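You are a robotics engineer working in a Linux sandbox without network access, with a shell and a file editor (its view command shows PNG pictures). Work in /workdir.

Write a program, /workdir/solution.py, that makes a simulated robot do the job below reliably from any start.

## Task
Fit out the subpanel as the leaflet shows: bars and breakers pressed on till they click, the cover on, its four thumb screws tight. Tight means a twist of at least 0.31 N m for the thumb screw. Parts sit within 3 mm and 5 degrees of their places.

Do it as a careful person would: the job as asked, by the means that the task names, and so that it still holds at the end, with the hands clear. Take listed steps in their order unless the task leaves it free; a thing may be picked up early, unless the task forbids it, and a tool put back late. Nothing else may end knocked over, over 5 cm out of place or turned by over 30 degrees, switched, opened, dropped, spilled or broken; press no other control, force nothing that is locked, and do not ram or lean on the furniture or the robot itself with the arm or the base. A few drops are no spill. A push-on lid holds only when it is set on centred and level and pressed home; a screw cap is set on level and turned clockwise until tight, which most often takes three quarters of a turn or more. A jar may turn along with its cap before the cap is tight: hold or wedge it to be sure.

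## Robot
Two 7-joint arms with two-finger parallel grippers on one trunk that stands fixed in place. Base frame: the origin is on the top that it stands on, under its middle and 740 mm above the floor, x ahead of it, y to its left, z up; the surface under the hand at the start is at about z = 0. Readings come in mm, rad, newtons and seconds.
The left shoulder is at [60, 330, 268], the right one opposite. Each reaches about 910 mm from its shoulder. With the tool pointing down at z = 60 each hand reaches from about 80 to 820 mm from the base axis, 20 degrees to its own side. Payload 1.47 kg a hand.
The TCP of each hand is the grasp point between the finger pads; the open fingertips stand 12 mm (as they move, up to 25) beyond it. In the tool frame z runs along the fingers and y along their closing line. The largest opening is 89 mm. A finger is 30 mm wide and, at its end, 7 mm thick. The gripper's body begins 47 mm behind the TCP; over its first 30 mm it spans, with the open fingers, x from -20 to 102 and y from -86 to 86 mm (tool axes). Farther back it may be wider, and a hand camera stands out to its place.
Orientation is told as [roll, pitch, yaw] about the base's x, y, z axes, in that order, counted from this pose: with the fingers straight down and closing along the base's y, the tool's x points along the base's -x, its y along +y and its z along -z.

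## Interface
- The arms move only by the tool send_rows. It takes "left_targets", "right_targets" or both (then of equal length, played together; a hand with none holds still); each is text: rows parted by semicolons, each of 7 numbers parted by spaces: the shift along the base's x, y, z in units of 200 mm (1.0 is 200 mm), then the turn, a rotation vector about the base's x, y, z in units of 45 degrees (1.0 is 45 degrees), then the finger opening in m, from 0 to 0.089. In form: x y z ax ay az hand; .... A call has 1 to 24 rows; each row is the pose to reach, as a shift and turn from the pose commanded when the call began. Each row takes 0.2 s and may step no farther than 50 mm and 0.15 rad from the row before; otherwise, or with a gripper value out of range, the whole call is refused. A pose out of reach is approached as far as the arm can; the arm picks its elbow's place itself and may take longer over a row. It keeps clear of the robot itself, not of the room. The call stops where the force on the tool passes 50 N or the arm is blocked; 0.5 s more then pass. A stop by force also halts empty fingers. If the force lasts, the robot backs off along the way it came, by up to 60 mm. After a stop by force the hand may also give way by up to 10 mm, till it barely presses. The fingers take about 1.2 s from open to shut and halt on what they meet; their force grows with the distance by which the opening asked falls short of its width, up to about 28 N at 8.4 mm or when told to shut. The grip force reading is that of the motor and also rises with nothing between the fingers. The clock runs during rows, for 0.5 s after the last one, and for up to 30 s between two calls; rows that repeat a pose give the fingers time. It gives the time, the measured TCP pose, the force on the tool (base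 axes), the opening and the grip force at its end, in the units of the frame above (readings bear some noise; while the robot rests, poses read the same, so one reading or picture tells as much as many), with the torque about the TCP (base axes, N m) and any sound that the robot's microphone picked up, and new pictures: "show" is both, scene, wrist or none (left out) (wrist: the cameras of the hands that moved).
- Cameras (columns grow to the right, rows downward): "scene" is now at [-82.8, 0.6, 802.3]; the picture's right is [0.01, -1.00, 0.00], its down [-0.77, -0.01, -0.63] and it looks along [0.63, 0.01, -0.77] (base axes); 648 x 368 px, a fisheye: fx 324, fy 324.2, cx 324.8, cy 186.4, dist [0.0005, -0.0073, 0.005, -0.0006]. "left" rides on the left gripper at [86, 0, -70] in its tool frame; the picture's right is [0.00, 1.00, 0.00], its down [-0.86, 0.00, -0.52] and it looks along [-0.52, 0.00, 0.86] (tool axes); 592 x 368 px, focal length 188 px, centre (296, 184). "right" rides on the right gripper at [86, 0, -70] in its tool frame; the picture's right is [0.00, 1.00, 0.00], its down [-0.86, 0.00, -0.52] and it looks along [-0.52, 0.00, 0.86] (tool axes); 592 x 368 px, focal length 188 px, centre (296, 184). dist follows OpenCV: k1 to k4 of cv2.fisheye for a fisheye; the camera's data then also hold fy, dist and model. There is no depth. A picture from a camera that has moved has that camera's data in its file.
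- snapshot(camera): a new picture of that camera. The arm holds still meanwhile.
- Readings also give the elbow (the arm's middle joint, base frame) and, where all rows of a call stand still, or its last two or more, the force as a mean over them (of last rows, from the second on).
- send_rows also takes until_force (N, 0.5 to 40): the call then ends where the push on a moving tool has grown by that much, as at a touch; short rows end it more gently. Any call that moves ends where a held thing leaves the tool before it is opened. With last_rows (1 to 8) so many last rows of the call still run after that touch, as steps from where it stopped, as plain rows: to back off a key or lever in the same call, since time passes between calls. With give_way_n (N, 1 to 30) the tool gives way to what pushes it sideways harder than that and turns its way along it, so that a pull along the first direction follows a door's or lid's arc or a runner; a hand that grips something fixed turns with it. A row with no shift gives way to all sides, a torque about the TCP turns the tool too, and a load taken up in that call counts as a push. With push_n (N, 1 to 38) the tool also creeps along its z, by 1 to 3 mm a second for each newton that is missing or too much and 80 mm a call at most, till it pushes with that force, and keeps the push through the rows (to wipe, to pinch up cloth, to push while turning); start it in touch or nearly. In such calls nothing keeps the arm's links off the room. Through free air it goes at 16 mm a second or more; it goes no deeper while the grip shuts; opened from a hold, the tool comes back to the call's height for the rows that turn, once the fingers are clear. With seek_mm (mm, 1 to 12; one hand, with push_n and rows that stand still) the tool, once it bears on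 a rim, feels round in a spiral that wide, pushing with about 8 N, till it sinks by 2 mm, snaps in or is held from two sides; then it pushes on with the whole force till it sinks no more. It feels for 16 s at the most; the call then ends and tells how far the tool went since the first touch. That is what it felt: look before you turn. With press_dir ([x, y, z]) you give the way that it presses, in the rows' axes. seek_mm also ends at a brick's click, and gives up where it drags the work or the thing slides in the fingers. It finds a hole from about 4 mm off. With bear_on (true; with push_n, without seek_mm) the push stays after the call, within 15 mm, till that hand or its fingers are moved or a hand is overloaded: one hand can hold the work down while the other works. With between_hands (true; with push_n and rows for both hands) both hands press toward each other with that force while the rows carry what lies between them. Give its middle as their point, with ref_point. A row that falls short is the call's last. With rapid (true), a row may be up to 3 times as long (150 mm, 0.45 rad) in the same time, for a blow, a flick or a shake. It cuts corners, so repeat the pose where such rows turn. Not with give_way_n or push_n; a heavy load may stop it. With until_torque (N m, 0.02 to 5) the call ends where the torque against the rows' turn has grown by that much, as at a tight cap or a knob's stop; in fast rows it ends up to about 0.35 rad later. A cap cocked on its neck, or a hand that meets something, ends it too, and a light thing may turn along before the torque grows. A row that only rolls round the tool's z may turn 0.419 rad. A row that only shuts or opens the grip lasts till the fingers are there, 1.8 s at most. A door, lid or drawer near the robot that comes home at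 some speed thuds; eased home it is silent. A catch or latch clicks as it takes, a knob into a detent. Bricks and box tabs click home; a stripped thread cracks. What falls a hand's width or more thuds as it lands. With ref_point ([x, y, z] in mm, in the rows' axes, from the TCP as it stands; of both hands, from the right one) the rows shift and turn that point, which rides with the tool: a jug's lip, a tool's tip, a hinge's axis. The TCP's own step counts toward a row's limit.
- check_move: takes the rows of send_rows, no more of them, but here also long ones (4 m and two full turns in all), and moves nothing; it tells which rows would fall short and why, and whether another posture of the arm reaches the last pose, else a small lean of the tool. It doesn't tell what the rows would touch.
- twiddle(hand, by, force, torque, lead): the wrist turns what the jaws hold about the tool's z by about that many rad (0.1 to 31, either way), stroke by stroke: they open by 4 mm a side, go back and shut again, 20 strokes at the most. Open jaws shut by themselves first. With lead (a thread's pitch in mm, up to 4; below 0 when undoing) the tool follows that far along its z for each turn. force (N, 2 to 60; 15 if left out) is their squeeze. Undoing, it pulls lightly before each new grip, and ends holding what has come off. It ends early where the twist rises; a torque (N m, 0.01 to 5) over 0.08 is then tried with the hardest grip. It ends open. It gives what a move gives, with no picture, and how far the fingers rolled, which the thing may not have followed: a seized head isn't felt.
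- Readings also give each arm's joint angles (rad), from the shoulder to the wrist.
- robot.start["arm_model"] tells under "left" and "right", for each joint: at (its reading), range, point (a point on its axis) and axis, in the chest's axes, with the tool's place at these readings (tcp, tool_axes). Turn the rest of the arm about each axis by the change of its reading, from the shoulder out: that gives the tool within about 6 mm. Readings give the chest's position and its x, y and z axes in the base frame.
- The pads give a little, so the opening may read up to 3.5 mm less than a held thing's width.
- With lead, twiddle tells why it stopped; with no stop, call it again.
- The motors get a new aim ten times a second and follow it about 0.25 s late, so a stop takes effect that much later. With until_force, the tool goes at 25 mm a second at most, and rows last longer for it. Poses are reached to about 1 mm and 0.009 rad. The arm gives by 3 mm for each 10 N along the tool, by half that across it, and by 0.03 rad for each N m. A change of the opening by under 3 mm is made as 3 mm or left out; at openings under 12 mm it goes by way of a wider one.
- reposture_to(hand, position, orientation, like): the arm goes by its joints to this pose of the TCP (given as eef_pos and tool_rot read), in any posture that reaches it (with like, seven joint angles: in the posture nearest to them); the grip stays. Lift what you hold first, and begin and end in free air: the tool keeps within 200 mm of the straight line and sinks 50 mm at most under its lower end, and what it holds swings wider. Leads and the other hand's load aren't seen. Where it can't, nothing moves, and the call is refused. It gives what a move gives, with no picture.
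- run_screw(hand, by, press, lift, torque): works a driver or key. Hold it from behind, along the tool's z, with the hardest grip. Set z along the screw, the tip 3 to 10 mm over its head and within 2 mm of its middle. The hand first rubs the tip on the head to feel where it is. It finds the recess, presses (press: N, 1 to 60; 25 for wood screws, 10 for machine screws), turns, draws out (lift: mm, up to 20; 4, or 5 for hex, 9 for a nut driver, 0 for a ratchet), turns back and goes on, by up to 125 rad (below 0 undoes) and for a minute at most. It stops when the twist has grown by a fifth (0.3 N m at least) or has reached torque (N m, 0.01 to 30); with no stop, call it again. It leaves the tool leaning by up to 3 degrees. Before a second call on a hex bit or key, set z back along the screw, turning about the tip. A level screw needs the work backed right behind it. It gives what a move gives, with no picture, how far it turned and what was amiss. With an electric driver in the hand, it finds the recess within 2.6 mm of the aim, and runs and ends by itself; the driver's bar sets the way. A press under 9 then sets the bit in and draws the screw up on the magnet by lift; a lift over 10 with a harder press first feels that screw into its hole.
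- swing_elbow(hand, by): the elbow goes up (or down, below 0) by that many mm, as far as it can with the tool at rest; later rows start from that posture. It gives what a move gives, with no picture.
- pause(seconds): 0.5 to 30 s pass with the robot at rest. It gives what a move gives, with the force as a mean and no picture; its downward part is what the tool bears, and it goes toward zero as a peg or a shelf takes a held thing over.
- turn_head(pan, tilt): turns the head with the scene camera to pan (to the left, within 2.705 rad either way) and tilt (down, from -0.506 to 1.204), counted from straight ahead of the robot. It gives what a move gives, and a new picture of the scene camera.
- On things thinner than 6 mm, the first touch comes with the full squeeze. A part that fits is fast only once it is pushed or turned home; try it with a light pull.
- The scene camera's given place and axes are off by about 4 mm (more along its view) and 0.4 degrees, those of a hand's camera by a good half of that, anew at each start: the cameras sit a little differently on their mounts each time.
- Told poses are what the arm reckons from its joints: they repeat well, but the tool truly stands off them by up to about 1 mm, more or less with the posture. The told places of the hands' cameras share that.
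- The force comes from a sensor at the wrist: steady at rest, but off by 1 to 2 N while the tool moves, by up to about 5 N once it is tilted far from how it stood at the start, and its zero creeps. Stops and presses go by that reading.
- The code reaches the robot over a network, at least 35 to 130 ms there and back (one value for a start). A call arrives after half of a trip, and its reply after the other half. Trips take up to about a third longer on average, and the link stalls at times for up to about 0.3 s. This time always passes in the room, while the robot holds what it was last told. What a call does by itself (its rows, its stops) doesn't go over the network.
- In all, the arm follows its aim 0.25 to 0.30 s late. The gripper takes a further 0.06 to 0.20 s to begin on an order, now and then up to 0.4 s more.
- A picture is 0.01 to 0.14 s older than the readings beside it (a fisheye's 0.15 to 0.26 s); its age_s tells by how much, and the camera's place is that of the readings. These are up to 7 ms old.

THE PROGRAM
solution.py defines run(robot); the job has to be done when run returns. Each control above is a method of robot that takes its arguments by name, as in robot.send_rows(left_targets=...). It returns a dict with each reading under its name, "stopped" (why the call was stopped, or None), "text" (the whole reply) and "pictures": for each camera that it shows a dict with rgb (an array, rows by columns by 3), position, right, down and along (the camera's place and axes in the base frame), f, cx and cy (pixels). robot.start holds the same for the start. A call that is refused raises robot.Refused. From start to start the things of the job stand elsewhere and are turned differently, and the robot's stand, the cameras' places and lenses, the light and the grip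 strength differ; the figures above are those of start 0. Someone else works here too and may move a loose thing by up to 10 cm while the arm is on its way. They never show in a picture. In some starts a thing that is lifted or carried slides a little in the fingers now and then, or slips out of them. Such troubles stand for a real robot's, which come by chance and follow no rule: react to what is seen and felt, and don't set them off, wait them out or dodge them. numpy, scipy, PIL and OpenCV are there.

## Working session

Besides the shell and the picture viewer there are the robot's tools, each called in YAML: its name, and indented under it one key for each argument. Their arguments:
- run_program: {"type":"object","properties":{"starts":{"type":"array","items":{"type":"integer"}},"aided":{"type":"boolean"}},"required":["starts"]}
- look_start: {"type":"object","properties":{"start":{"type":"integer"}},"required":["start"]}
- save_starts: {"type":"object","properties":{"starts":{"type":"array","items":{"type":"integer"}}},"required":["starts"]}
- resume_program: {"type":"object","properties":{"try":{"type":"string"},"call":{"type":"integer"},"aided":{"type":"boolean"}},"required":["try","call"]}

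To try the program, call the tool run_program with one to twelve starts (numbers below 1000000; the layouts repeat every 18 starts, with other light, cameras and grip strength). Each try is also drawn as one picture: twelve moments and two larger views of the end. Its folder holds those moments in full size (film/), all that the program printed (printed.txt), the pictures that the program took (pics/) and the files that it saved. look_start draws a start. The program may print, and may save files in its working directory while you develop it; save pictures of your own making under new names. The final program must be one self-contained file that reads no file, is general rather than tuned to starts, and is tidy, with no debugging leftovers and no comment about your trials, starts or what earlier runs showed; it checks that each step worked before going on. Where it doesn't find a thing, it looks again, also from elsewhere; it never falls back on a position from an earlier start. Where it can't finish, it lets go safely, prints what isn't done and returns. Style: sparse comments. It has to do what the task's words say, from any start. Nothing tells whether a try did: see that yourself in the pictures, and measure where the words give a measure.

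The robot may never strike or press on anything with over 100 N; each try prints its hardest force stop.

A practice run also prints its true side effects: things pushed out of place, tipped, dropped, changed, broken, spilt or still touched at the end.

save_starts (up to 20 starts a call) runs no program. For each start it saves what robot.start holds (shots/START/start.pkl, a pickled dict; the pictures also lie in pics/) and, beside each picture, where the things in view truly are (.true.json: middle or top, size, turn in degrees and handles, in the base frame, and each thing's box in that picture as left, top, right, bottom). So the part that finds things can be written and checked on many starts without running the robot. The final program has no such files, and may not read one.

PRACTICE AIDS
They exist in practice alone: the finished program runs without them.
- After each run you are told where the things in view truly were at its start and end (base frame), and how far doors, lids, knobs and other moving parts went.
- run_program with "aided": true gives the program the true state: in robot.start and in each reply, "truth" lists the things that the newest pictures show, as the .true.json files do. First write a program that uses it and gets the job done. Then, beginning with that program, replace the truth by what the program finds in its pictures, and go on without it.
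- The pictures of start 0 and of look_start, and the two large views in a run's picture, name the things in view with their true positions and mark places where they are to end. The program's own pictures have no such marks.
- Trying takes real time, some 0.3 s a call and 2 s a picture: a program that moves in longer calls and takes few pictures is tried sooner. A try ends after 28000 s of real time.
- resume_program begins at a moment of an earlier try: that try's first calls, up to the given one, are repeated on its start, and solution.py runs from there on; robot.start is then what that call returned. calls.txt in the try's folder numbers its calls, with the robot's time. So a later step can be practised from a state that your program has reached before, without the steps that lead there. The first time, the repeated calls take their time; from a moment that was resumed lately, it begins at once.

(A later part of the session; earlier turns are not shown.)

```bash
cd /workdir && sed -n 1,330p src/h_job.py
```

```text
# ---------------------------------------------------------------- the job

class Entry(NamedTuple):
    """Heights above a part's place: where to look, where to start feeling, and where it may be let go."""
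    look: float
    feel: float
    free: float


BREAKER_ENTRY, BAR_ENTRY, SCREW_ENTRY, TABLE_ENTRY = Entry(68, 47, 5), Entry(32, 9, 3.8), Entry(19, 10, 2.2), Entry(30, 8, 4)
NUDGES = (0.9, -0.9, 1.8, -1.8, 0, 2.7, -2.7)
COUNTS = {"green": 1, "red": 3, "blue": 3, "white": 2, "screw": 4, "copper": 1, "silver": 1}
TWIST = 0.42


class Job:
    def __init__(self, robot):
        self.shared = shared = dict(robot.start, latched=0)
        self.left, self.right = self.hands = [Hand(robot, name, shared) for name in ("left", "right")]
        self.hand = self.left
        self.box = self.board = self.board_home = self.cover = None
        self.loose, self.fitted = [], []

    def known(self, but=None):
        things = [(BOX, self.box), (BOARD, self.board), (COVER, self.cover)]
        things += [(part.shape, part.pose) for part in self.fitted + self.loose if part is not but]
        return [(shape, T) for shape, T in things if T is not None]

    def use(self, hand):
        for other in self.hands:
            if other is not hand:
                other.park()
        self.hand = hand
        return hand

    def upright_at(self, point, yaws, ease=0.92):
        """The hand and the upright pose that are best for work at a point; the hand in use is preferred."""
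        choices = [(hand, pointing_down(point, yaw)) for hand in self.hands for yaw in yaws]

        def cost(choice):
            hand, T = choice
            strain = max(hand.strain(T), hand.strain(shift(z=hand.too_low(T)) @ T))
            return max(strain, ease) + 0.04 * (hand is not self.hand) + 0.003 * norm(rotvec(T @ inv(hand.pose)))
        return min(choices, key=cost)

    def view_from(self, hand, T):
        self.use(hand).travel(hand.within_reach(T), 89)
        return hand.look()

    # ------------------------------------------------------------ finding

    def prepare(self):
        self.right.unwind()
        self.left.unwind()
        for y in (60, -140, 260):
            overview = self.view_from(self.left, pointing_down((520, y, 330), 180))
            self.box = find_box(overview)
            if self.box is not None:
                break
        else:
            raise Trouble("the box was not found")
        self.calibrate(self.right)
        self.calibrate(self.left)
        views = [overview]
        for y in (330, 200, 460):
            views.append(self.view_from(self.left, pointing_down((500, self.box[1, 3] + y, 300), 180)))
            self.board = find_board(views, self.known())
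            if self.board is not None:
                self.survey()
                self.board_home = self.board[:3, 3]
                return
        raise Trouble("the board with the parts was not found")

    def calibrate(self, hand):
        """Finds a hand camera's errors from several pictures of the empty box."""
        views = []
        for yaw, x, y, z, lean in ((180, -30, 0, 200, 0), (180, 10, 0, 150, 20), (90, 0, 40, 200, 0), (90, 0, 0, 130, 0), (30, 30, 0, 200, 0)):
            T = frame(self.box[:3, 3]) @ pointing_down((x, y * hand.side, z), yaw * hand.side) @ spin(Y, -lean)
            views.append(self.view_from(hand, T))
        found = fit(BOX_MARKS, self.box, views, "xyc", (10, 8, 6, 4, 3), lens=hand.lens)
        found = fit(BOX, found.pose, views, "xyc", (3, 2, 1.5, 1.5), lens=hand.lens)
        if found.match < 0.5:
            raise Trouble(f"the {hand.name} camera does not make out the box")
        self.box = found.pose
        balance(views[0], self.box)

    def survey(self, keep=None):
        """Looks the board over and lists the loose parts anew."""
        places = ((-60, 0, 200, 180), (80, 130, 190, 180), (80, -110, 190, 180), (110, -60, 190, 90))
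        views = [self.view_from(self.left, frame(self.board[:3, 3]) @ pointing_down(place[:3], place[3])) for place in places]
        self.loose = [part for part in self.loose if part is keep or self.in_box(part.middle)]
        levels = Relief(self.known()).levels
        for kind, count in COUNTS.items():
            if kind == "screw":
                board = find_board(views[:3], [thing for thing in self.known() if thing[0] is not BOARD])
                self.board = self.board if board is None else board
            count -= sum(part.kind == kind for part in self.fitted + self.loose)
            if count > 0:
                self.loose += [Part(kind, T) for T in find_parts(kind, count, views, self.known(), levels)]
        return views

    def in_box(self, point, margin=0.0):
        return bool((abs(apply(inv(self.box), point)[:2]) < BOX_HALF + margin).all())

    def on_board(self, point):
        return point[2] > BOARD_TOP - 1 and bool((abs(apply(inv(self.board), point)[:2]) < BOARD_HALF + 25).all())

    def track_box(self, view, span=6, more=()):
        """Follows the box, with all that is in it, to where a picture shows it."""
        shape, start = (BOX, self.box) if self.cover is None else (COVER, self.cover)
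        others = [(part.shape, part.pose) for part in self.fitted + list(more)]
        guesses = [start @ spin(Z, yaw) for yaw in np.arange(-(span // 10), span // 10 + 1) * 2]
        seen = fit(shape, start, [view], "xyc", (3, 2, 1.5, 1.5), others)
        if seen.match < 0.6:
            seen = max(seen, best_fit(shape, guesses, [view], span, "xyc", others=others), key=lambda f: f.match)
        if seen.match < 0.4:
            return False
        moved = seen.pose @ inv(start)
        for part in self.fitted + [part for part in self.loose if self.in_box(part.middle) and part not in more]:
            part.pose = moved @ part.pose
        self.box, self.cover = moved @ self.box, None if self.cover is None else seen.pose
        return True

    def refind_box(self):
        for y in (0, 60, -60):
            hand, T = self.upright_at(self.box[:3, 3] + (-20, y, 240), [180])
            if self.track_box(self.view_from(hand, T), 45):
                return
        raise Trouble("the box is not where it was")

    def close_views(self, point, known):
        """Two pictures of a point, from sides on which nothing hides it."""
        hand, _ = self.upright_at(point + 60 * Z, [180])
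        rim = point + np.array([(0, 0, 0), (10, 0, 0), (-10, 0, 0), (0, 10, 0), (0, -10, 0)])
        poses, costs = {}, {}
        for yaw in range(0, 360, 30):
            T = hand.within_reach(pointing_down((*point[:2], max(point[2] + 75, 130)), yaw))
            eye = apply(T, (86, 0, -70))
            hidden = sum(shape.hides(apply(inv(P), eye), apply(inv(P), rim), -0.5).sum() for shape, P in nearby(known, point))
            poses[yaw] = T
            costs[yaw] = hidden + norm((T[:3, 3] - point)[:2]) / 40 + 50 * (hand.strain(T) > 1) + 0.1 * norm(rotvec(T @ inv(hand.pose)))
        pairs = [(a, b) for a in poses for b in poses if abs(wrap(a - b)) in (90, 120)]
        return [self.view_from(hand, poses[yaw]) for yaw in min(pairs, key=lambda pair: 1.1 * costs[pair[0]] + costs[pair[1]])]

    def inspect(self, kind, point, guess=None):
        """Looks closely for a part at or near a point; one that shows only at a distance is looked at again."""
        known = self.known()
        levels = Relief(known).levels
        for _ in range(2):
            views = self.close_views(point, known)
            found = find_parts(kind, 1, views, known, levels, guess, self.in_box(point, 30) and self.cover is None)
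            if not found:
                return None
            guess = found[0]
            part = Part(kind, guess)
            if norm((part.middle - point)[:2]) < 35:
                break
            point = part.middle
        part.sure = True
        self.loose.append(part)
        return part

    def hunt(self, kind):
        """Searches for a part: over the board, then over the box and the rest of the table."""
        views = self.survey()
        for part in [part for part in self.loose if part.kind == kind]:
            self.loose.remove(part)
            found = self.inspect(kind, part.middle, part.pose)
            if found:
                return found
        tried = []
        for x, y in [(None, None), (-30, 80), (-30, -80), (-30, 560), (-130, 330), (130, 80), (-130, 80), (-30, -330), (-30, -520)]:
            if x is not None:
                hand, T = self.upright_at(self.box[:3, 3] + (x, y, 210), [180])
                views = [self.view_from(hand, T)]
            marks = [seed for view in views for seed in seeds(kind, view, self.known(), x is not None)]
            fresh = 0
            for _, point, _ in sorted(marks, key=lambda seed: -seed[0]):
                if fresh < (4 if x is None else 2) and all(norm((point - other)[:2]) > 45 for other in tried):
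                    fresh += 1
                    tried.append(point)
                    found = self.inspect(kind, point)
                    if found:
                        return found
        return None

    def locate(self, kind, goal, part):
        """A loose part of this kind whose pose is known well, if possible the one last handled."""
        if part not in self.loose:
            parts = [part for part in self.loose if part.kind == kind]
            part = min(parts, key=lambda p: norm(p.middle - goal[:3, 3]) + 300 * p.turns_needed, default=None)
        if part and part.sure:
            return part
        found = None
        if part:
            self.loose.remove(part)
            found = self.inspect(kind, part.middle, part.pose)
            if found and norm(found.middle - part.middle) < 8:
                found.failed = part.failed
        return found or self.hunt(kind)

    # ------------------------------------------------------------ moving parts

    def free_holes(self):
        holes = [self.box @ shift(x, y, SCREW_REST) for x, y in SCREW_HOLES]
        return [T for T in holes if not any(part.is_at(T) for part in self.fitted + self.loose)]

    def resting_places(self, part, turns, relief, hand):
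        """Poses on open ground near the board where a part may be set down for this hand, with their costs."""
        grid = self.board[:3, 3] + [(x, y, 0) for x in range(-100, 141, 20) for y in range(-100, 241, 20)]
        room = relief.room(grid) - (25 if part.kind == "screw" else 52)
        strain = hand.strain(np.array([pointing_down(point + 140 * Z, 180) for point in grid]))
        stretch = (np.linalg.norm((grid - hand.shoulder)[:, :2], axis=1) - 430).clip(0) / 10 * (turns > 0)
        costs = np.where((room > 0) & (strain < 0.98), 0.1 * (60 - room).clip(0) + np.linalg.norm(grid - part.middle, axis=1) / 100 + stretch, np.inf)
        targets, extras = [], []
        for _ in range(5):
            point, cost = grid[costs.argmin()], costs.min()
            costs[np.linalg.norm(grid - point, axis=1) < 70] = np.inf
            for rest, yaw in itertools.product(part.rests(turns) if cost < np.inf else [], range(0, 360, 15)):
                T = resting(part.shape, spin(Z, yaw) @ rest)
                targets.append(frame((point - part.shape.middle(T)) * [1, 1, 0] + relief.levels(point)[0] * Z) @ T)
                extras.append(cost)
        if turns == 1 and targets:
            nexts = np.array([[axes(part.shape.middle(T) + 8 * Z, side * np.cross(T[:3, 2], Z), -Z - 1.2 * T[:3, 2]) @ shift(z=-22)
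                               for T in targets] for side in (1, -1)])
            later = [effort(hand, poses, 90) + 50 * (relief.margins_kept(poses, body_points(40)) < 4) for poses in nexts]
            extras += np.min(later, 0).clip(0, 60) - 15
        return targets, extras

    def plan(self, part, goal):
        """A move straight to the goal or, failing that, to where the part can be taken better."""
        others = self.known(but=part)
        here = Relief(others)
        yaws = range(0, 360, 15) if part.kind == "screw" else (0, 180) if part.kind in BAR_PLACES else (0,)
        finisher = min(self.hands, key=lambda hand: norm(hand.shoulder - goal[:3, 3]))
        options = [(0, [goal @ spin(Z, yaw) for yaw in yaws], 0, here)]
        if part.kind in COLOURS:
            # Between two neighbours the fingers cannot follow a breaker all the way: it slides down the last bit.
            options.append((12, [goal], 0, Relief([(shape, T if shape is BOX else shift(z=-MOST_DROP) @ T) for shape, T in others])))
        if part.kind == "screw" and not (part.turns_needed == 0 and self.in_box(part.middle)):
            holes = [T for T in self.free_holes() if finisher.strain(T @ pointing_down((0, 0, 100), 180)) < 1]
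            options.append((8, [T @ spin(Z, yaw) for T in holes for yaw in yaws], 0, here))
        picker = min(self.hands, key=lambda hand: norm(hand.shoulder - part.middle))
        for turns in range(part.turns_needed + 1):
            taker = finisher if turns == part.turns_needed == 0 and not part.failed else picker
            options.append((60 + 30 * turns + 80 * (turns == part.turns_needed), *self.resting_places(part, turns, here, taker), here))
        best = None
        for (cost, targets, extras, relief), hand in itertools.product(options, self.hands):
            extras = np.add(extras, cost + 4 * (hand is not self.hand))
            best = plan_move(hand, part, np.array(targets), extras, here, relief, best.cost if best else np.inf) or best
        return best

    def push_free(self, part, goal, limit):
        """Slides a hemmed-in part, or the board beside it, if that makes a move cheaper than `limit`; tells whether it did."""
        def displace(parts, way):
            for other in parts:
                other.pose = frame(way) @ other.pose
            self.board = self.board if part in parts else frame(way) @ self.board

        hand, others = min(self.hands, key=lambda hand: norm(hand.shoulder - part.middle)), self.known(but=part)
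        riders = [other for other in self.loose if other is not part and self.on_board(other.middle)]
        aboard = [self.board] + [other.pose for other in riders]
        fixed = Relief([thing for thing in self.known() if all(thing[1] is not T for T in aboard)])
        around, beside = Relief(others), Relief([thing for thing in self.known() if thing[0] is not BOARD])
        options = [(*push, [part]) for push in itertools.islice(pushes(hand, part.shape, part.pose, (30, 50, 80, 120), 1, around, around), 8)]
        options += [(cost + 30, T, way, riders) for cost, T, way in pushes(hand, BOARD, self.board, (20,), 8, fixed, beside)
                    if norm(self.board[:3, 3] + way - self.board_home) < 42]
        best = None
        for cost, T, way, parts in options:
            displace(parts, way)
            move = self.plan(part, goal)
            displace(parts, -way)
            if move and move.cost + cost / 2 < limit:
                limit, best = move.cost + cost / 2, (T, way, parts)
        if best is None:
            return False
        T, way, parts = best
        self.use(hand).travel(shift(z=40) @ T, 0)
        if hand.ease_to(T[2, 3]):
            raise Trouble("the fingers met something")
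        displace(parts, way)
        part.sure = False
        hand.slide(way + 5 * unit(way), 2.5, until_force=8 if part in parts else 28)
        hand.slide(-3 * unit(way))
        if part not in parts:
            self.survey(keep=part)
        return True

    def pick(self, part, move):
        """Takes a part up and tells the tool's pose on it."""
        hand = self.use(move.hand)
        hand.travel(shift(z=45) @ part.pose @ move.grasp, move.opening)
        views, others = [hand.look()], nearby(self.known(but=part), part.middle)
        dofs = "xy" if part.kind == "screw" else "xyc"
        seen = best_fit(part.shape, [part.pose], views, 4, dofs, (3, 2, 1.5, 1.5), others)
        if len(views[0].outline(part.shape, part.pose, others)[0]) > 20:
            if seen.match < 0.35 or norm(part.shape.middle(seen.pose) - part.middle) > 4.5:
                part.failed.append(part.pose @ move.grasp)
                raise Trouble("it is not where it was")
            part.pose = seen.pose
        T = part.pose @ move.grasp
        part.failed.append(T)
        hand.swing(shift(z=42) @ T)
        if hand.ease_to(T[2, 3]) and hand.at[2] > T[2, 3] + 2:
            raise Trouble("the fingers met something")
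        hand.grip(0)
        if abs(hand.opening - move.width) > 2.5:
            raise Trouble(f"the fingers closed to {hand.opening} mm, not {move.width}")
        grasp = inv(part.pose) @ T @ frame((inv(T) @ hand.pose)[:3, 3] * [1, 0, 1])
        hand.hold(part.shape, grasp)
        return grasp

    def lift(self, hand):
        """Draws a held thing gently off its place, giving way sideways where it sticks."""
        height = hand.at[2] + 14
        for _ in range(4):
            rest = hand.force
            if not hand.ease_to(height, 1.5, 5):
                hand.rise(12)
                return
            hand.slide(0.3 * (hand.force - rest) * [1, 1, 0] - Z)
        raise Trouble("it sticks where it is")

    def aim(self, part, hand, place, grasp, height):
        """Brings a held part right over a place in the box by sight; tells that place and the tool's pose on the part."""
        for _ in range(3):
            view = hand.look()
            held = in_hand(part.kind, grasp, view)
```

```bash
cd /workdir && sed -n 331,640p src/h_job.py; cat dev/dbg.py dev/tr.sh dev/util.py dev/data.py dev/sub.py
```

```text
            hand.hold(part.shape, held)
            part.pose = hand.pose @ inv(held)
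            if not self.track_box(view, more=[part]):
                raise Trouble("the box does not show where it was")
            target = self.box @ place
            if part.kind == "screw":
                hole = fit(COVER_HOLE, target, [view], "xy", (3, 2, 1.5), [(part.shape, part.pose)])
                target = hole.pose if hole.match > 0.45 and norm((hole.pose - target)[:3, 3]) < 2.5 else target
            T = shift(z=height) @ target @ held
            near = norm(rotvec(T @ inv(hand.pose))) < 0.05 and norm((T[:3, 3] - hand.at)[:2]) < 4
            hand.swing(T)
            if near:
                break
        return target, held

    def feel_in(self, part, hand, T, entry, stop=-2.0):
        """Lowers a held part till the tool is `stop` above T, feeling for the way in where it catches."""
        def arrived():
            hand.ease_to(T[2, 3] + stop, 1.4 if entry is BREAKER_ENTRY else 1.0)
            return hand.at[2] - T[2, 3] < max(entry.free, stop + 1.5)
        if hand.ease_to(T[2, 3] + entry.feel, 4, 5):
            return False
        if arrived():
            return True
        if entry is BREAKER_ENTRY:
            for nudge in NUDGES:
                aside = (T[:3, 3] + nudge * self.box[:3, 1] - hand.at) * [1, 1, 0]
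                hand.rows([2 * Z, 2 * Z + aside])
                if arrived():
                    return True
        elif entry is not TABLE_ENTRY:
            for _ in range(2):
                hand.seek()
                if hand.at[2] - T[2, 3] < entry.free:
                    return True
        return False

    def put(self, part, move, grasp):
        """Sets a held part down at the move's target."""
        hand, target, in_box = move.hand, move.target, self.in_box(move.target[:3, 3])
        entry = SCREW_ENTRY if part.kind == "screw" else BAR_ENTRY if part.kind in BAR_PLACES else BREAKER_ENTRY
        entry, place, held, stop = entry if in_box else TABLE_ENTRY, inv(self.box) @ target, grasp, -2.0
        hand.travel(shift(z=entry.look) @ target @ grasp)
        for _ in range(2):
            if in_box:
                target, held = self.aim(part, hand, place, grasp, entry.look)
            else:
                held = in_hand(part.kind, grasp, hand.look())
                hand.swing(shift(z=entry.look) @ target @ held)
            T = target @ held
            if entry is BREAKER_ENTRY:
                stop = clearance(Relief([(other.shape, other.pose) for other in self.fitted]), T, move)
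            if self.feel_in(part, hand, T, entry, stop):
                hand.release(move.release)
                part.pose, part.sure, part.failed = target, in_box, []
                return
            hand.ease_to(T[2, 3] + entry.look, 3, 8)
        raise Trouble("it does not go into its place")

    def carry(self, part, move):
        """Takes a part to the move's target or, failing that, back to where it was."""
        part.sure, hand = False, move.hand
        grasp = self.pick(part, move)
        origin = part.pose
        try:
            self.lift(hand)
            try:
                self.put(part, move, grasp)
            except Slipped:
                raise
            except Trouble:
                part.pose = origin
                hand.travel(shift(z=20) @ origin @ grasp)
                in_hole = part.kind == "screw" and part.turns_needed == 0
                self.feel_in(part, hand, origin @ grasp, SCREW_ENTRY if in_hole else TABLE_ENTRY)
                hand.release(move.opening)
                raise
        except Slipped:
            part.pose, part.failed = hand.pose @ inv(grasp), []
            below = Relief(self.known(but=part)).levels(part.middle)[0]
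            part.pose = shift(z=below - apply(part.pose, part.shape.points)[:, 2].min()) @ part.pose
            for other in self.loose:
                other.sure &= norm(other.middle - part.middle) > 110
            raise

    def bring_nearer(self, part, goal):
        move = self.plan(part, goal)
        cost = move.cost if move else np.inf
        if cost > AWKWARD and not part.is_at(goal) and self.push_free(part, goal, cost):
            return
        if move:
            self.carry(part, move)
        elif not part.is_at(goal):
            raise Trouble("there is no room to grasp it")

    def let_go(self):
        """Sets down what a hand holds, opens it a little and lifts it clear."""
        hand = self.hand
        if len(hand.load):
            with suppress(Slipped):
                hand.ease_to(hand.at[2] - apply(hand.pose, hand.load)[:, 2].min(), 2)
        if hand.asked < 3 < hand.opening:
            hand.release(hand.opening + 6)
        hand.rise()

    # ------------------------------------------------------------ fastening

    def press_on(self, part):
        """Presses a bar, or a breaker beside its toggle, with shut fingertips."""
        spot, turn = ((0, 0, BAR_TOP), 90) if part.kind in BAR_PLACES else ((-19, 0, BREAKER_TOP), 0)
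        yaw = heading(self.box[:3, 0]) + turn
        self.hand.rise()
        hand, T = self.upright_at(apply(part.pose, spot) + tip_reach(0) * Z, (yaw, yaw + 180))
        self.use(hand).travel(shift(z=16) @ T, 0)
        sits = hand.ease_to(T[2, 3] - 4, 1.2) and hand.at[2] < T[2, 3] + 5
        if sits:
            hand.press(T[2, 3] - 5)
        hand.slide((0, 0, 30))
        if not sits:
            raise Trouble("it does not sit in its place")

    def press_home(self, *more):
        """Presses the nearest bars and breakers till each of them has been heard to latch; one may spring up again."""
        parts = [part for part in self.fitted + list(more) if part.kind != "screw"]
        centre = more[0].middle if more else self.hand.at
        for part in sorted(parts, key=lambda part: norm(part.middle - centre)):
            if self.shared["latched"] < len(parts) and (self.cover is None or part.kind in COLOURS):
                self.press_on(part)
        if self.shared["latched"] < len(parts):
            raise Trouble("it did not click")

    def tighten(self, part):
        """Turns a screw that stands in its hole down till it is tight, and checks that its knob has come down."""
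        self.hand.rise()
        point = apply(part.pose, (0, 0, 16.5 + tip_reach(25)))
        hand, _ = self.upright_at(point, [180], 0.88)
        T = pointing_down(point, heading(point - hand.shoulder) + 180)
        self.use(hand).travel(shift(z=30) @ T, 37)
        seen = fit(part.shape, part.pose, [hand.look()], "xy", (3, 2, 1.5, 1.5))
        pose = seen.pose if seen.match > 0.45 and norm((seen.pose - part.pose)[:3, 3]) < 2.5 else part.pose
        T = frame((pose - part.pose)[:3, 3]) @ T
        hand.swing(shift(z=20) @ T)
        if hand.ease_to(T[2, 3]) and hand.at[2] > T[2, 3] + 2:
            raise Trouble("the fingers met something")
        for _ in range(3):
            stopped = hand.move("twiddle", hand=hand.name, by=31, force=15, torque=TWIST, lead=1.0)
            if stopped:
                break
        hand.slide((0, 0, 30), opening=40)
        hand.swing(shift(z=30) @ T)
        seen = fit(part.shape, shift(z=-2) @ pose, [hand.look()], "z", (4, 3, 2, 1.5, 1.5))
        if "torque asked for" not in (stopped or "") or (seen.match > 0.45 and seen.pose[2, 3] > SCREW_REST - 1.2):
            raise Trouble("it does not turn down tight")

    def install(self, kind, place):
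        """Brings a part of this kind to a place in the box and fastens it there."""
        part, misfit = None, False
        for _ in range(16):
            try:
                part = self.locate(kind, self.box @ place, part)
                if part is None:
                    break
                if misfit or not part.is_at(self.box @ place):
                    misfit = False
                    self.bring_nearer(part, self.box @ place)
                if part.is_at(self.box @ place):
                    part.pose, part.sure, misfit = self.box @ place, False, True
                    self.tighten(part) if kind == "screw" else self.press_home(part)
                    self.loose.remove(part)
                    self.fitted.append(part)
                    return
            except Trouble as why:
                print(f"{kind}: {why}; trying again")
                if part:
                    part.sure = False
                self.let_go()
                if self.in_box(self.hand.at, 30) or "box" in str(why):
                    self.refind_box()
        raise Trouble("it could not be fitted" if part else "it was not found")

    # ------------------------------------------------------------ the cover

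    def locate_cover(self, guess):
        """The cover's pose, from a search and then from two pictures right above it."""
        known = [thing for thing in self.known() if thing[0] is BOX]
        places = [self.box[:3, 3] + (x, y, 0) for x, y in ((0, -370), (0, -200), (0, -520), (0, 0))]
        for place in places if guess is None else [guess[:3, 3]] + places:
            views = [self.view_from(self.right, pointing_down((place[0] - 20, place[1], 300), 180))]
            on_box = self.in_box(place, 60)
            cover = find_cover(views, [] if on_box else known, 65 if on_box else 20, [] if guess is None else [guess])
            if cover is not None:
                views.append(self.view_from(self.right, pointing_down(cover[:3, 3] + (0, 20, 190), -90)))
                seen = fit(COVER, cover, views, "xyzabc", (6, 4, 3, 2, 1.5))
                if seen.match > 0.45:
                    return seen.pose
        return None

    def cover_in_hand(self, grasp, view):
        """The tool's pose on the held cover, which may have sagged about the line between the fingertips."""
        fits = [fit(COVER, about(inv(grasp), 5 * Z, spin(Y, sag)), [view.from_tool()], "xyzabc", (10, 8, 6, 4, 3, 2, 1.5))
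                for sag in (0, 6, 12, 18, 24, -6)]
        seen = max(fits, key=lambda f: f.match)
        if seen.match < 0.45:
            raise Trouble("it does not show in the hand")
        self.right.hold(COVER, inv(seen.pose))
        return inv(seen.pose)

    def pick_cover(self, cover, seat):
        """Takes the cover where a handle bends down, so that it cannot swing about the handle."""
        hand = self.right
        grasps = np.array([pointing_down((a * HANDLE[0], b * 35, COVER_THICK + 1 + tip_reach(10)), -90 * b) for a in (1, -1) for b in (1, -1)])
        grasp = grasps[(effort(hand, cover @ grasps, 100) + effort(hand, seat @ grasps, 60)).argmin()]
        hand.travel(shift(z=50) @ cover @ grasp, 36)
        seen = fit(COVER, cover, [hand.look()], "xyc", (5, 4, 3, 2, 1.5))
        if seen.match < 0.45:
            raise Trouble("it is not where it was")
        T = seen.pose @ grasp
        hand.swing(shift(z=45) @ T)
        if hand.ease_to(T[2, 3]) and hand.at[2] > T[2, 3] + 3:
            raise Trouble("the fingers met something")
        hand.grip(0)
        if not 6 < hand.opening < 14:
            raise Trouble("the handle is not between the fingers")
        hand.hold(COVER, grasp)
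        self.lift(hand)
        for _ in range(2):
            grasp = self.cover_in_hand(grasp, hand.look())
            hand.rise(8)
        return grasp

    def put_cover(self, grasp, place):
        """Levels the held cover over the breakers and lowers it round them."""
        hand = self.right
        hand.slide(15 * Z, 8)
        hand.travel(shift(z=65) @ self.box @ place @ grasp)
        for nudge in ((0, 0), (0, 0), (1, 0), (-1, 0), (0, 1), (0, -1)):
            for height in (34, 26):
                grasp = self.cover_in_hand(grasp, hand.look())
                T = shift(*nudge) @ self.box @ place @ grasp
                hand.swing(shift(z=height) @ T)
            hand.ease_to(T[2, 3] - 3, 1.0)
            if hand.at[2] - T[2, 3] < 4:
                hand.release(30)
                return
            hand.ease_to(T[2, 3] + 34, 2, 8)
        raise Trouble("it does not go round the breakers")

    def install_cover(self):
        cover = None
        self.track_box(self.view_from(self.right, pointing_down(self.box[:3, 3] + (0, 20, 190), -90)))
        for _ in range(8):
            try:
                cover = self.locate_cover(cover)
                if cover is None:
                    break
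                place = shift(z=BOX_TOP) @ spin(Z, 180 * (angle(self.box[:3, 0], cover[:3, 0]) > 90))
                seat = self.box @ place
                if abs(apply(cover, COVER.points) - apply(seat, COVER.points)).max() < 3:
                    self.cover = seat
                    return
                self.put_cover(self.pick_cover(cover, seat), place)
                cover = seat
            except Trouble as why:
                print(f"cover: {why}; trying again")
                self.let_go()
        raise Trouble("it could not be put on" if cover is not None else "it was not found")


def run(robot):
    job = Job(robot)
    steps = [("finding the box and the parts", job.prepare)]
    steps += [(f"{metal} bar", partial(job.install, metal, shift(*at, BAR_SEAT))) for metal, at in BAR_PLACES.items()]
    steps += [(f"{colour} breaker in slot {int(slot)}", partial(job.install, colour, shift(0, (slot - 5.5) * SLOT_PITCH, BREAKER_SEAT)))
              for colour, slot in BREAKER_STEPS]
    steps += [("cover", job.install_cover)]
    steps += [(f"thumb screw {n}", partial(job.install, "screw", shift(*at, SCREW_REST))) for n, at in enumerate(SCREW_HOLES, 1)]
    steps += [("all breakers latched", job.press_home)]
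    try:
        while steps:
            steps[0][1]()
            print("done:", steps.pop(0)[0])
    except Trouble as why:
        print(f"{steps[0][0]}: {why}")
        print("not done:", ", ".join(name for name, _ in steps))
    with suppress(Trouble):
        job.let_go()
        job.hand.park()


import pickle as _pk, time as _time, sys as _sys, traceback as _tb
np.set_printoptions(precision=1, suppress=True, linewidth=200)
_LOG, _S, _N, _JOB, _STATES = [], {}, [0], [], []
_F = open('trace.txt', 'w')
def _t(*a):
    print('%4.0f #%d' % (_S.get('clock', 0), _N[0]), *a, file=_F, flush=True)
def _who(skip=2):
    names, f = [], _sys._getframe(skip)
    while f and len(names) < 5:
        n = f.f_code.co_name
        if not n.startswith(('_', '<')) and n not in ('call', 'rows', 'run', 'install', 'move', 'slide', 'carry'): names.append(n)
        f = f.f_back
    return '<'.join(names[:4])
def _p(T):
    return '%s tilt %.0f yaw %.1f' % (T[:3, 3], angle(T[:3, 2], Z), heading(T[:3, 0]))
def lean_and_yaw(T):
    lean = unit(np.cross(-Z, T[:3, 2])) * angle(-Z, T[:3, 2]) * DEG
    return lean, heading(-(frame(turn=-lean) @ T)[:3, 0])
_call0 = Hand.call
def _call(self, control, **a):
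    _N[0] += 1
    try: r = _call0(self, control, **a)
    except Trouble as e:
        _N[0] -= 1; _t('  REFUSED', control, e); raise
    _S.update(self.shared)
    if control != 'snapshot':
        lean, yaw = lean_and_yaw(self.pose)
        extra = [l[:200] for l in r['text'].splitlines() if not l.startswith(('clock', 'left_', 'right_', 'chest', 'head', 'truth', 'pictures', 'left joints', 'right joints', 'stops so', 'hardest press'))]
        extra = [e.replace('the force on the tool changed by as much as was asked', 'TOUCH')[:(60 if 'TOUCH' in e or 'as much as' in e else 200)] for e in extra]
        _t('    .', self.name[0], _who(), self.at, 'ln', (lean[:2] / DEG).round(), 'yaw %.0f' % yaw, 'F', self.force, *(['T', (1000 * np.array(self.shared[self.name + '_torque'])).round()] if r['stopped'] else []), 'op', self.opening, *extra, 'J', (np.array(self.shared[self.name + '_joint angles']) / DEG).round().astype(int))
    return r
Hand.call = _call
_look0 = Hand.look
def _look(self):
    v = _look0(self)
    picture = self.shared['pictures'][self.name]
    _LOG.append(dict(picture, tool=self.pose, opening=self.opening, cam=self.name, lens=self.lens.copy(), gain=self.gain.copy(), tag=_who(), truth=self.shared.get('truth'), clock=self.shared['clock'], call=_N[0], joints=self.shared[self.name + '_joint angles']))
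    _t('   look', len(_LOG) - 1, self.name[0], _who())
    return v
Hand.look = _look
def _wrap(owner, name, before=None, after=None):
    f0 = owner[name] if isinstance(owner, dict) else getattr(owner, name)
    def _f(*a, **k):
        if before: before(*a, **k)
        c = _time.process_time()
        r = f0(*a, **k)
        if after: after(r, _time.process_time() - c, *a, **k)
        return r
    owner.__setitem__(name, _f) if isinstance(owner, dict) else setattr(owner, name, _f)
def _state(job):
    return dict(call=_N[0], box=job.box, board=job.board, cover=job.cover, hand=job.hand.name, lens=[h.lens.copy() for h in job.hands], gain=[h.gain.copy() for h in job.hands],
                loose=[(p.kind, p.pose, p.sure, list(p.failed)) for p in job.loose], fitted=[(p.kind, p.pose) for p in job.fitted])
def _plan(m, c, job, part, goal):
    _STATES.append(dict(_state(job), what='plan', part=job.loose.index(part), goal=goal))
    if not m: return _t('PLAN none', part.kind, _p(part.pose), 'cpu %.1f' % c)
    a, b = part.pose @ m.grasp, m.target @ m.grasp
    _t('PLAN', part.kind, _p(part.pose), '->', _p(m.target), m.hand.name, 'cost %.0f w %s op %s rel %s' % (m.cost, m.width, m.opening, m.release), 'g', m.grasp[:3, 3], 'leans %.0f %.0f' % (angle(a[:3, 2], -Z), angle(b[:3, 2], -Z)), 'cpu %.1f' % c)
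_wrap(Job, 'plan', after=_plan)
_wrap(Job, 'install', before=lambda job, kind, place: (_JOB.append(job), _STATES.append(dict(_state(job), what='install ' + kind)), _t('INSTALL', kind, place[:3, 3])))
_wrap(Job, 'install_cover', before=lambda job: (_STATES.append(dict(_state(job), what='cover')), _t('INSTALL cover')))
_wrap(Job, 'survey', after=lambda r, c, job, keep=None: (_t('SURVEY cpu %.0f board' % c, _p(job.board)), [_t('   ', p.kind, _p(p.pose)) for p in job.loose]))
_wrap(Job, 'calibrate', after=lambda r, c, job, h: _t('CAL', h.name, _p(job.box), (h.lens / LENS_DOUBT)))
_wrap(Job, 'inspect', after=lambda r, c, job, kind, point, guess=None: _t('INSPECT', kind, point, '->', r and _p(r.pose), 'cpu %.0f' % c))
_wrap(Job, 'hunt', before=lambda job, kind: _t('HUNT', kind))
_wrap(Job, 'push_free', before=lambda job, part, goal, limit: _t('PUSH', part.kind))
_wrap(Job, 'let_go', before=lambda job: _t('LET GO'))
_wrap(Job, 'locate_cover', after=lambda r, c, job, g: _t('COVER', r is not None and _p(r)))
_fit0 = fit
def fit(shape, start, views, *a, **k):
    r = _fit0(shape, start, views, *a, **k)
    n = _sys._getframe(1).f_code.co_name
    if n in ('sighted', 'track_box', 'tighten', 'cover_in_hand', 'pick_cover', 'locate_cover', 'calibrate', 'press_home', 'put_cover', 'check'):
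        _t('  fit', n, 'd', (r.pose - start)[:3, 3], 'turn', rotvec(r.pose @ inv(start)) / DEG, 'm %.2f' % r.match)
    return r
_best0 = best_fit
def best_fit(shape, guesses, *a, **k):
    r = _best0(shape, guesses, *a, **k)
    if _sys._getframe(1).f_code.co_name in ('pick', 'track_box'):
        _t('  fit', _sys._getframe(1).f_code.co_name, 'd', (r.pose - guesses[0])[:3, 3], 'turn', rotvec(r.pose @ inv(guesses[0])) / DEG, 'm %.2f' % r.match)
    return r
_wrap(globals(), 'in_hand', after=lambda r, c, kind, grasp, view: _t('  in_hand d', (inv(r) - inv(grasp))[:3, 3], 'turn', rotvec(inv(r) @ grasp) / DEG, 'm %.2f' % _fit0(SHAPES[kind], inv(r), [view.from_tool()], '', (1.5,)).match))
_print0 = print
def print(*a, **k):
    if 'file' in k: return _print0(*a, **k)
    _t('PRINT', *a)
    if not str(a[0]).startswith('done'): _print0('%.0f' % _S.get('clock', 0), *a)
_run0 = run
def run(robot):
    try: _run0(robot)
    except Exception:
        _t(_tb.format_exc()); _print0(_tb.format_exc()[-900:])
    finally:
        _t('END'); _print0('end', _S.get('clock'), 'calls', _N[0], 'pics', len(_LOG), 'cpu %.0f' % _time.process_time())
        for l in _LOG: l['rgb'] = cv2.imencode('.png', l['rgb'])[1]
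        _pk.dump(_LOG, open('log.pkl', 'wb')); _pk.dump(_STATES, open('states.pkl', 'wb'))
#!/bin/bash
# tr.sh run t0 t1 [all]
f=/workdir/runs/$1/trace.txt
if [ "$4" = all ]; then awk -v a=$2 -v b=$3 '$1>=a && $1<=b' $f
elif [ "$4" = top ]; then awk -v a=$2 -v b=$3 '$1>=a && $1<=b' $f | grep -v '^ *[0-9]* #[0-9]*     \.' | grep -v ' look '
else awk -v a=$2 -v b=$3 '$1>=a && $1<=b' $f | grep -v 'follow<\|settle_at<'; fi | sed 's/hardest press of base, trunk or arm so far: [0-9]* N//; s/stopped in row \([0-9]*\) ([a-z]* hand): /@\1 /; s/; the commanded.*//; s/<carry//; s/slide<lower/lower/; s/  */ /g; s/-0\.\([] ]\)/0\1/g; s/\.\([] ]\)/\1/g' | cut -c1-190
import pickle,sys,glob,os
import numpy as np,cv2
np.set_printoptions(precision=2,suppress=True,linewidth=170)
def load_src(g,*names):
    for f in sorted(glob.glob('/workdir/src/*.py')):
        if not names or os.path.basename(f)[0] in names: exec(compile(open(f).read(),f,'exec'),g)
def draw(g,view,items,sc=3,crop=None,gamma=.7,pad=25):
    im=cv2.resize(view.rgb[...,::-1],None,fx=sc,fy=sc,interpolation=cv2.INTER_CUBIC);im=(255*(im/255.)**gamma).astype(np.uint8)
    allp=[]
    for k,(sh,T) in enumerate(items):
        idx=sh.seen(g['apply'](g['inv'](T),view.eye));P=g['apply'](T,sh.rows[idx,:3]);uv=view.project(P);ok=view.shows(P)
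        for p,o in zip(uv,ok):
            if o: cv2.circle(im,tuple(int(v) for v in ((p+.5)*sc-.5)*8),int(7 if sc<4 else 11),[(0,255,255),(255,0,255),(255,255,0),(0,255,0)][k%4],-1,cv2.LINE_AA,3)
        allp.append(uv)
    if crop:
        c=view.project(items[0][1][:3,3]) if len(crop)==2 else crop[2:]
        w,h=crop[:2];x=int(np.clip(c[0]-w/2,0,592-w));y=int(np.clip(c[1]-h/2,0,368-h))
        im=im[int(y*sc):int(y*sc)+int(h*sc),int(x*sc):int(x*sc)+int(w*sc)]
    return im
def sheet(ims,cols,name='/workdir/v/m.png'):
    ims=list(ims)
    while len(ims)%cols: ims.append(ims[0]*0)
    cv2.imwrite(name,np.vstack([np.hstack(ims[i:i+cols]) for i in range(0,len(ims),cols)]))
def getlog(run):
    L=pickle.load(open(run+'/log.pkl','rb'))
    for l in L:
        if l['rgb'].ndim<3: l['rgb']=cv2.imdecode(l['rgb'],1)
    return L
import sys; sys.path.insert(0,'/workdir/dev')
from util import *
def runs(s): return f'/workdir/runs/00{8 if s in (0,1,2,3,4,5,6,8) else 9}_start{s}'
BOXY={0:-120,1:-120,2:-120,3:-20,4:-20,5:-120,6:-120,7:-70,8:-120,9:-20,10:-120,11:-20,12:-20,13:80,14:-70,15:-120,16:-120,17:-70}
def log(s): return getlog(runs(s) if isinstance(s,int) else s)
def views(g,L,own=False):
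    lens={'left':np.zeros(10),'right':np.zeros(10)}
    gain={'left':np.ones(3),'right':np.ones(3)}
    return [g['View'](l,l['tool'],l['opening'],l['lens'] if own else lens[l['cam']],l['gain'] if own else gain[l['cam']]) for l in L]
def sub(name, *pairs):
    p='/workdir/src/'+name; s=open(p).read()
    for old,new in zip(pairs[::2],pairs[1::2]):
        assert s.count(old)==1,(s.count(old),old)
        s=s.replace(old,new)
    open(p,'w').write(s)
def between(name,a,b,new):
    p='/workdir/src/'+name; s=open(p).read()
    i=s.index(a); j=len(s) if b is None else s.index(b,i)
    open(p,'w').write(s[:i]+new+s[j:])
```

```bash
cd /workdir && grep -h -i "leant\|REFUSED" runs/019_start*/trace.txt | cut -c1-260 | head -20; ls runs/019_start4; cat dev/p1.py; cat dev/s2.py; cat dev/c5.py
```

```text
 392 #178     . r swing<travel<view_from<close_views [ 438.6 -543.6  129.7] ln [0. 0.] yaw 90 F [-0.2 -0.2 -0.1] op 88.9 the right upper arm leant on something, up to 8 N J [-25   1  -4 133   0  46  60]
 513 #241     . r swing<travel<view_from<hunt [ 467.4 -639.9  209.4] ln [-0. -0.] yaw -180 F [-0.1  0.1  0.1] op 88.8 the right upper arm leant on something, up to 7 N J [-36   9  -1 109   0  62 -37]
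 518 #244   REFUSED reposture_to reposture_to was refused: it found no way there; nothing moved
 518 #244 PRINT silver: reposture_to was refused: it found no way there; nothing moved; trying again
 928 #441   REFUSED reposture_to reposture_to was refused: it found no way there; nothing moved
 928 #441 PRINT silver: reposture_to was refused: it found no way there; nothing moved; trying again
1392 #694   REFUSED reposture_to reposture_to was refused: it found no way there; nothing moved
1392 #694 PRINT silver: reposture_to was refused: it found no way there; nothing moved; trying again
1776 #893   REFUSED reposture_to reposture_to was refused: it found no way there; nothing moved
1776 #893 PRINT silver: reposture_to was refused: it found no way there; nothing moved; trying again
calls.txt
film
film.png
log.pkl
pics
printed.txt
solution.py
states.pkl
trace.txt
import sys,time; sys.path.insert(0,'/workdir/dev')
from data import *
load_src(globals())
P=pickle.load(open('v/parts_true.pkl','rb'))
def lean_and_yaw(T):
    lean = unit(np.cross(-Z, T[:3, 2])) * angle(-Z, T[:3, 2]) * DEG
    return lean, heading(-(frame(turn=-lean) @ T)[:3, 0])
class Rb: start={}
def show(m,part):
    a,b=part.pose@m.grasp,m.target@m.grasp
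    f=lambda T:'%d/%d'%(angle(T[:3,2],-Z),lean_and_yaw(T)[1])
    return '%s c%d %s>%s w%d+%d@(%d,%d,%d)'%(m.hand.name[0],m.cost,f(a),f(b),m.width,m.opening-m.width,*m.target[:3,3])
for s in eval(sys.argv[1]):
    if s not in P: continue
    job=Job(Rb); job.box,job.board,parts=P[s]; job.loose=[]
    for k,T in parts:
        q=squared_up(k,T,[0,17.7]); job.loose.append(Part(k,T if q is None else q))
    steps=[(m,shift(*at,BAR_SEAT)) for m,at in BAR_PLACES.items()]+[(c,shift(0,(n-5.5)*SLOT_PITCH,BREAKER_SEAT)) for c,n in BREAKER_STEPS]+[('screw',shift(*at,SCREW_REST)) for at in SCREW_HOLES]
    print('start',s); t0=time.time(); worst=0
    for k,place in steps:
        if k=='screw': job.cover=job.box@shift(z=BOX_TOP)
        goal=job.box@place; ps=[p for p in job.loose if p.kind==k]
        if not ps: continue
        part=min(ps,key=lambda p: norm(p.middle-goal[:3,3])+300*p.turns_needed); o=['%s t%d'%(k,angle(part.pose[:3,2],Z))]; big=False
        for i in range(5):
            t=time.time()
            m=job.plan(part,goal)
            if m is None or m.cost>AWKWARD:
                big=True; b0=job.board.copy(); p0=part.middle; job.board_home=P[s][1][:3,3]
                class H:
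                    def __getattr__(self,n): return lambda *a,**k: (o.append('from %s lean %d'%(a[0][:3,3].round(),angle(a[0][:3,2],-Z))) if n=='travel' else None)
                job.use=lambda h: H(); job.survey=lambda keep: None
                for h in job.hands: h.ease_to=h.slide=lambda *a,**k: None
                if job.push_free(part,goal,m.cost if m else np.inf):
                    o.append('push board %s part %s'%((job.board-b0)[:2,3].round(),(part.middle-p0)[:2].round())); continue
                if m is None: o.append('no room'); break
            worst=max(worst,time.time()-t); o.append(show(m,part)); part.pose=m.target; job.hand=m.hand; big|=m.cost>(30 if k=='screw' else 30)
            if part.is_at(goal): break
        job.loose.remove(part); job.fitted.append(part); job.hand=job.left
        if big or len(sys.argv)>2: print('  ',' | '.join(o))
    print('   %.0fs worst %.1f'%(time.time()-t0,worst))
import sys; sys.path.insert(0,'/workdir/dev')
from data import *
load_src(globals())
ims=[]
for run in ('019_start14','019_start2','019_start16'):
    L=getlog('runs/'+run); S=pickle.load(open('runs/%s/states.pkl'%run,'rb'))
    k=[i for i,l in enumerate(L) if l['tag'].startswith('put')][0]; V=views(globals(),L[k+1:k+3],True)
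    st=[s for s in S if s['call']<L[k]['call']][-1]
    tr=[x for x in L[k+1]['truth'] if x['name'].startswith('neu')][0]; print(tr['centre'],tr['yaw'],tr['size'])
    sh=SHAPES['silver']
    for flip in (90,-90):
        R=spin(Z,tr['yaw'])@spin(X,flip); guess=frame(np.array(tr['centre'])-sh.middle(R))@R
        known=[(BOX,st['box']),(BOARD,st['board'])]
        f=fit(BARE_BAR,guess,V,'xyc',(3,2,1.5,1.5)); g=settle('silver',[guess],V,16,known,[0])
        print('  bare %.2f'%f.match,sh.middle(f.pose),'settle %.2f'%g.match,sh.middle(g.pose),g.pose[:3,1],g.pose[:3,2],[round(shade(sh,g.pose,V,0,n),2) for n in ('copper','wood','mat')])
    for v in V: ims.append(draw(globals(),v,[(sh,g.pose)],3,(120,120)))
sheet(ims,6)
import sys,time; sys.path.insert(0,'/workdir/dev')
from data import *
load_src(globals())
cal=pickle.load(open('v/cal.pkl','rb'))
_pl=plausible; M={}
def plausible(k,f,v,o):
    r=_pl(k,f,v,o); M[id(f.pose)]=(f.match,f.pose); 
    if VERB: print('   ',k,f.pose[:3,3].round(),'tilt %.0f'%angle(f.pose[:3,2],Z),'%.2f %.0f'%(f.match,f.evidence),r,['%.2f'%shade(SHAPES[k],f.pose,v,0,t) for t in (['black'] if k=='screw' else ['copper','wood','mat'])])
    return r
def mid(k,T): p=SHAPES[k].points; return apply(T,(p.min(0)+p.max(0))/2)
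VERB=len(sys.argv)>2
OUT={}
for s in eval(sys.argv[1]):
    L=log(s); V=views(globals(),L); t=time.time(); V[1].lens[:],box=cal[s]; balance(V[2],box)
    vs=V[7:11]; known=[(BOX,box)]; tr={}
    for l in L:
        for x in l['truth']: tr[tuple(x['centre'])]=x
    o=[]; parts=[]
    for k,n in (('green',1),('red',3),('blue',3),('white',2),('screw',4),('copper',1),('silver',1)):
        if k=='screw': board=find_board(vs,known); known=known+[(BOARD,board)]
        P=find_parts(k,n,vs,known,lambda p:[0,18]); known=known+[(SHAPES[k],T) for T in P]; parts+=[(k,T) for T in P]
        if len(P)<n: o.append(f'MISS {k} {n-len(P)}')
        ms=[]
        for T in P:
            c=mid(k,T); x=min(tr.values(),key=lambda x:norm(x['centre']-c)); e=norm(x['centre']-c); ti=angle(T[:3,2],Z)
            if e>3 or abs(ti-x['tilt'])>4 or (k in COLOURS and T[0,0]<0): o.append(f"{k}{c.round()} e{e:.0f} tilt{ti:.0f}/{x['tilt']} {M[id(T)][0]:.2f}")
            ms.append(M[id(T)][0])
        if ms: o.append('%s%.2f'%(k[:2],min(ms)))
    OUT[s]=(box,board,parts)
    print(s,*o,'%.0fs'%(time.time()-t))
if len(OUT)>10: pickle.dump(OUT,open('v/parts.pkl','wb'))
```

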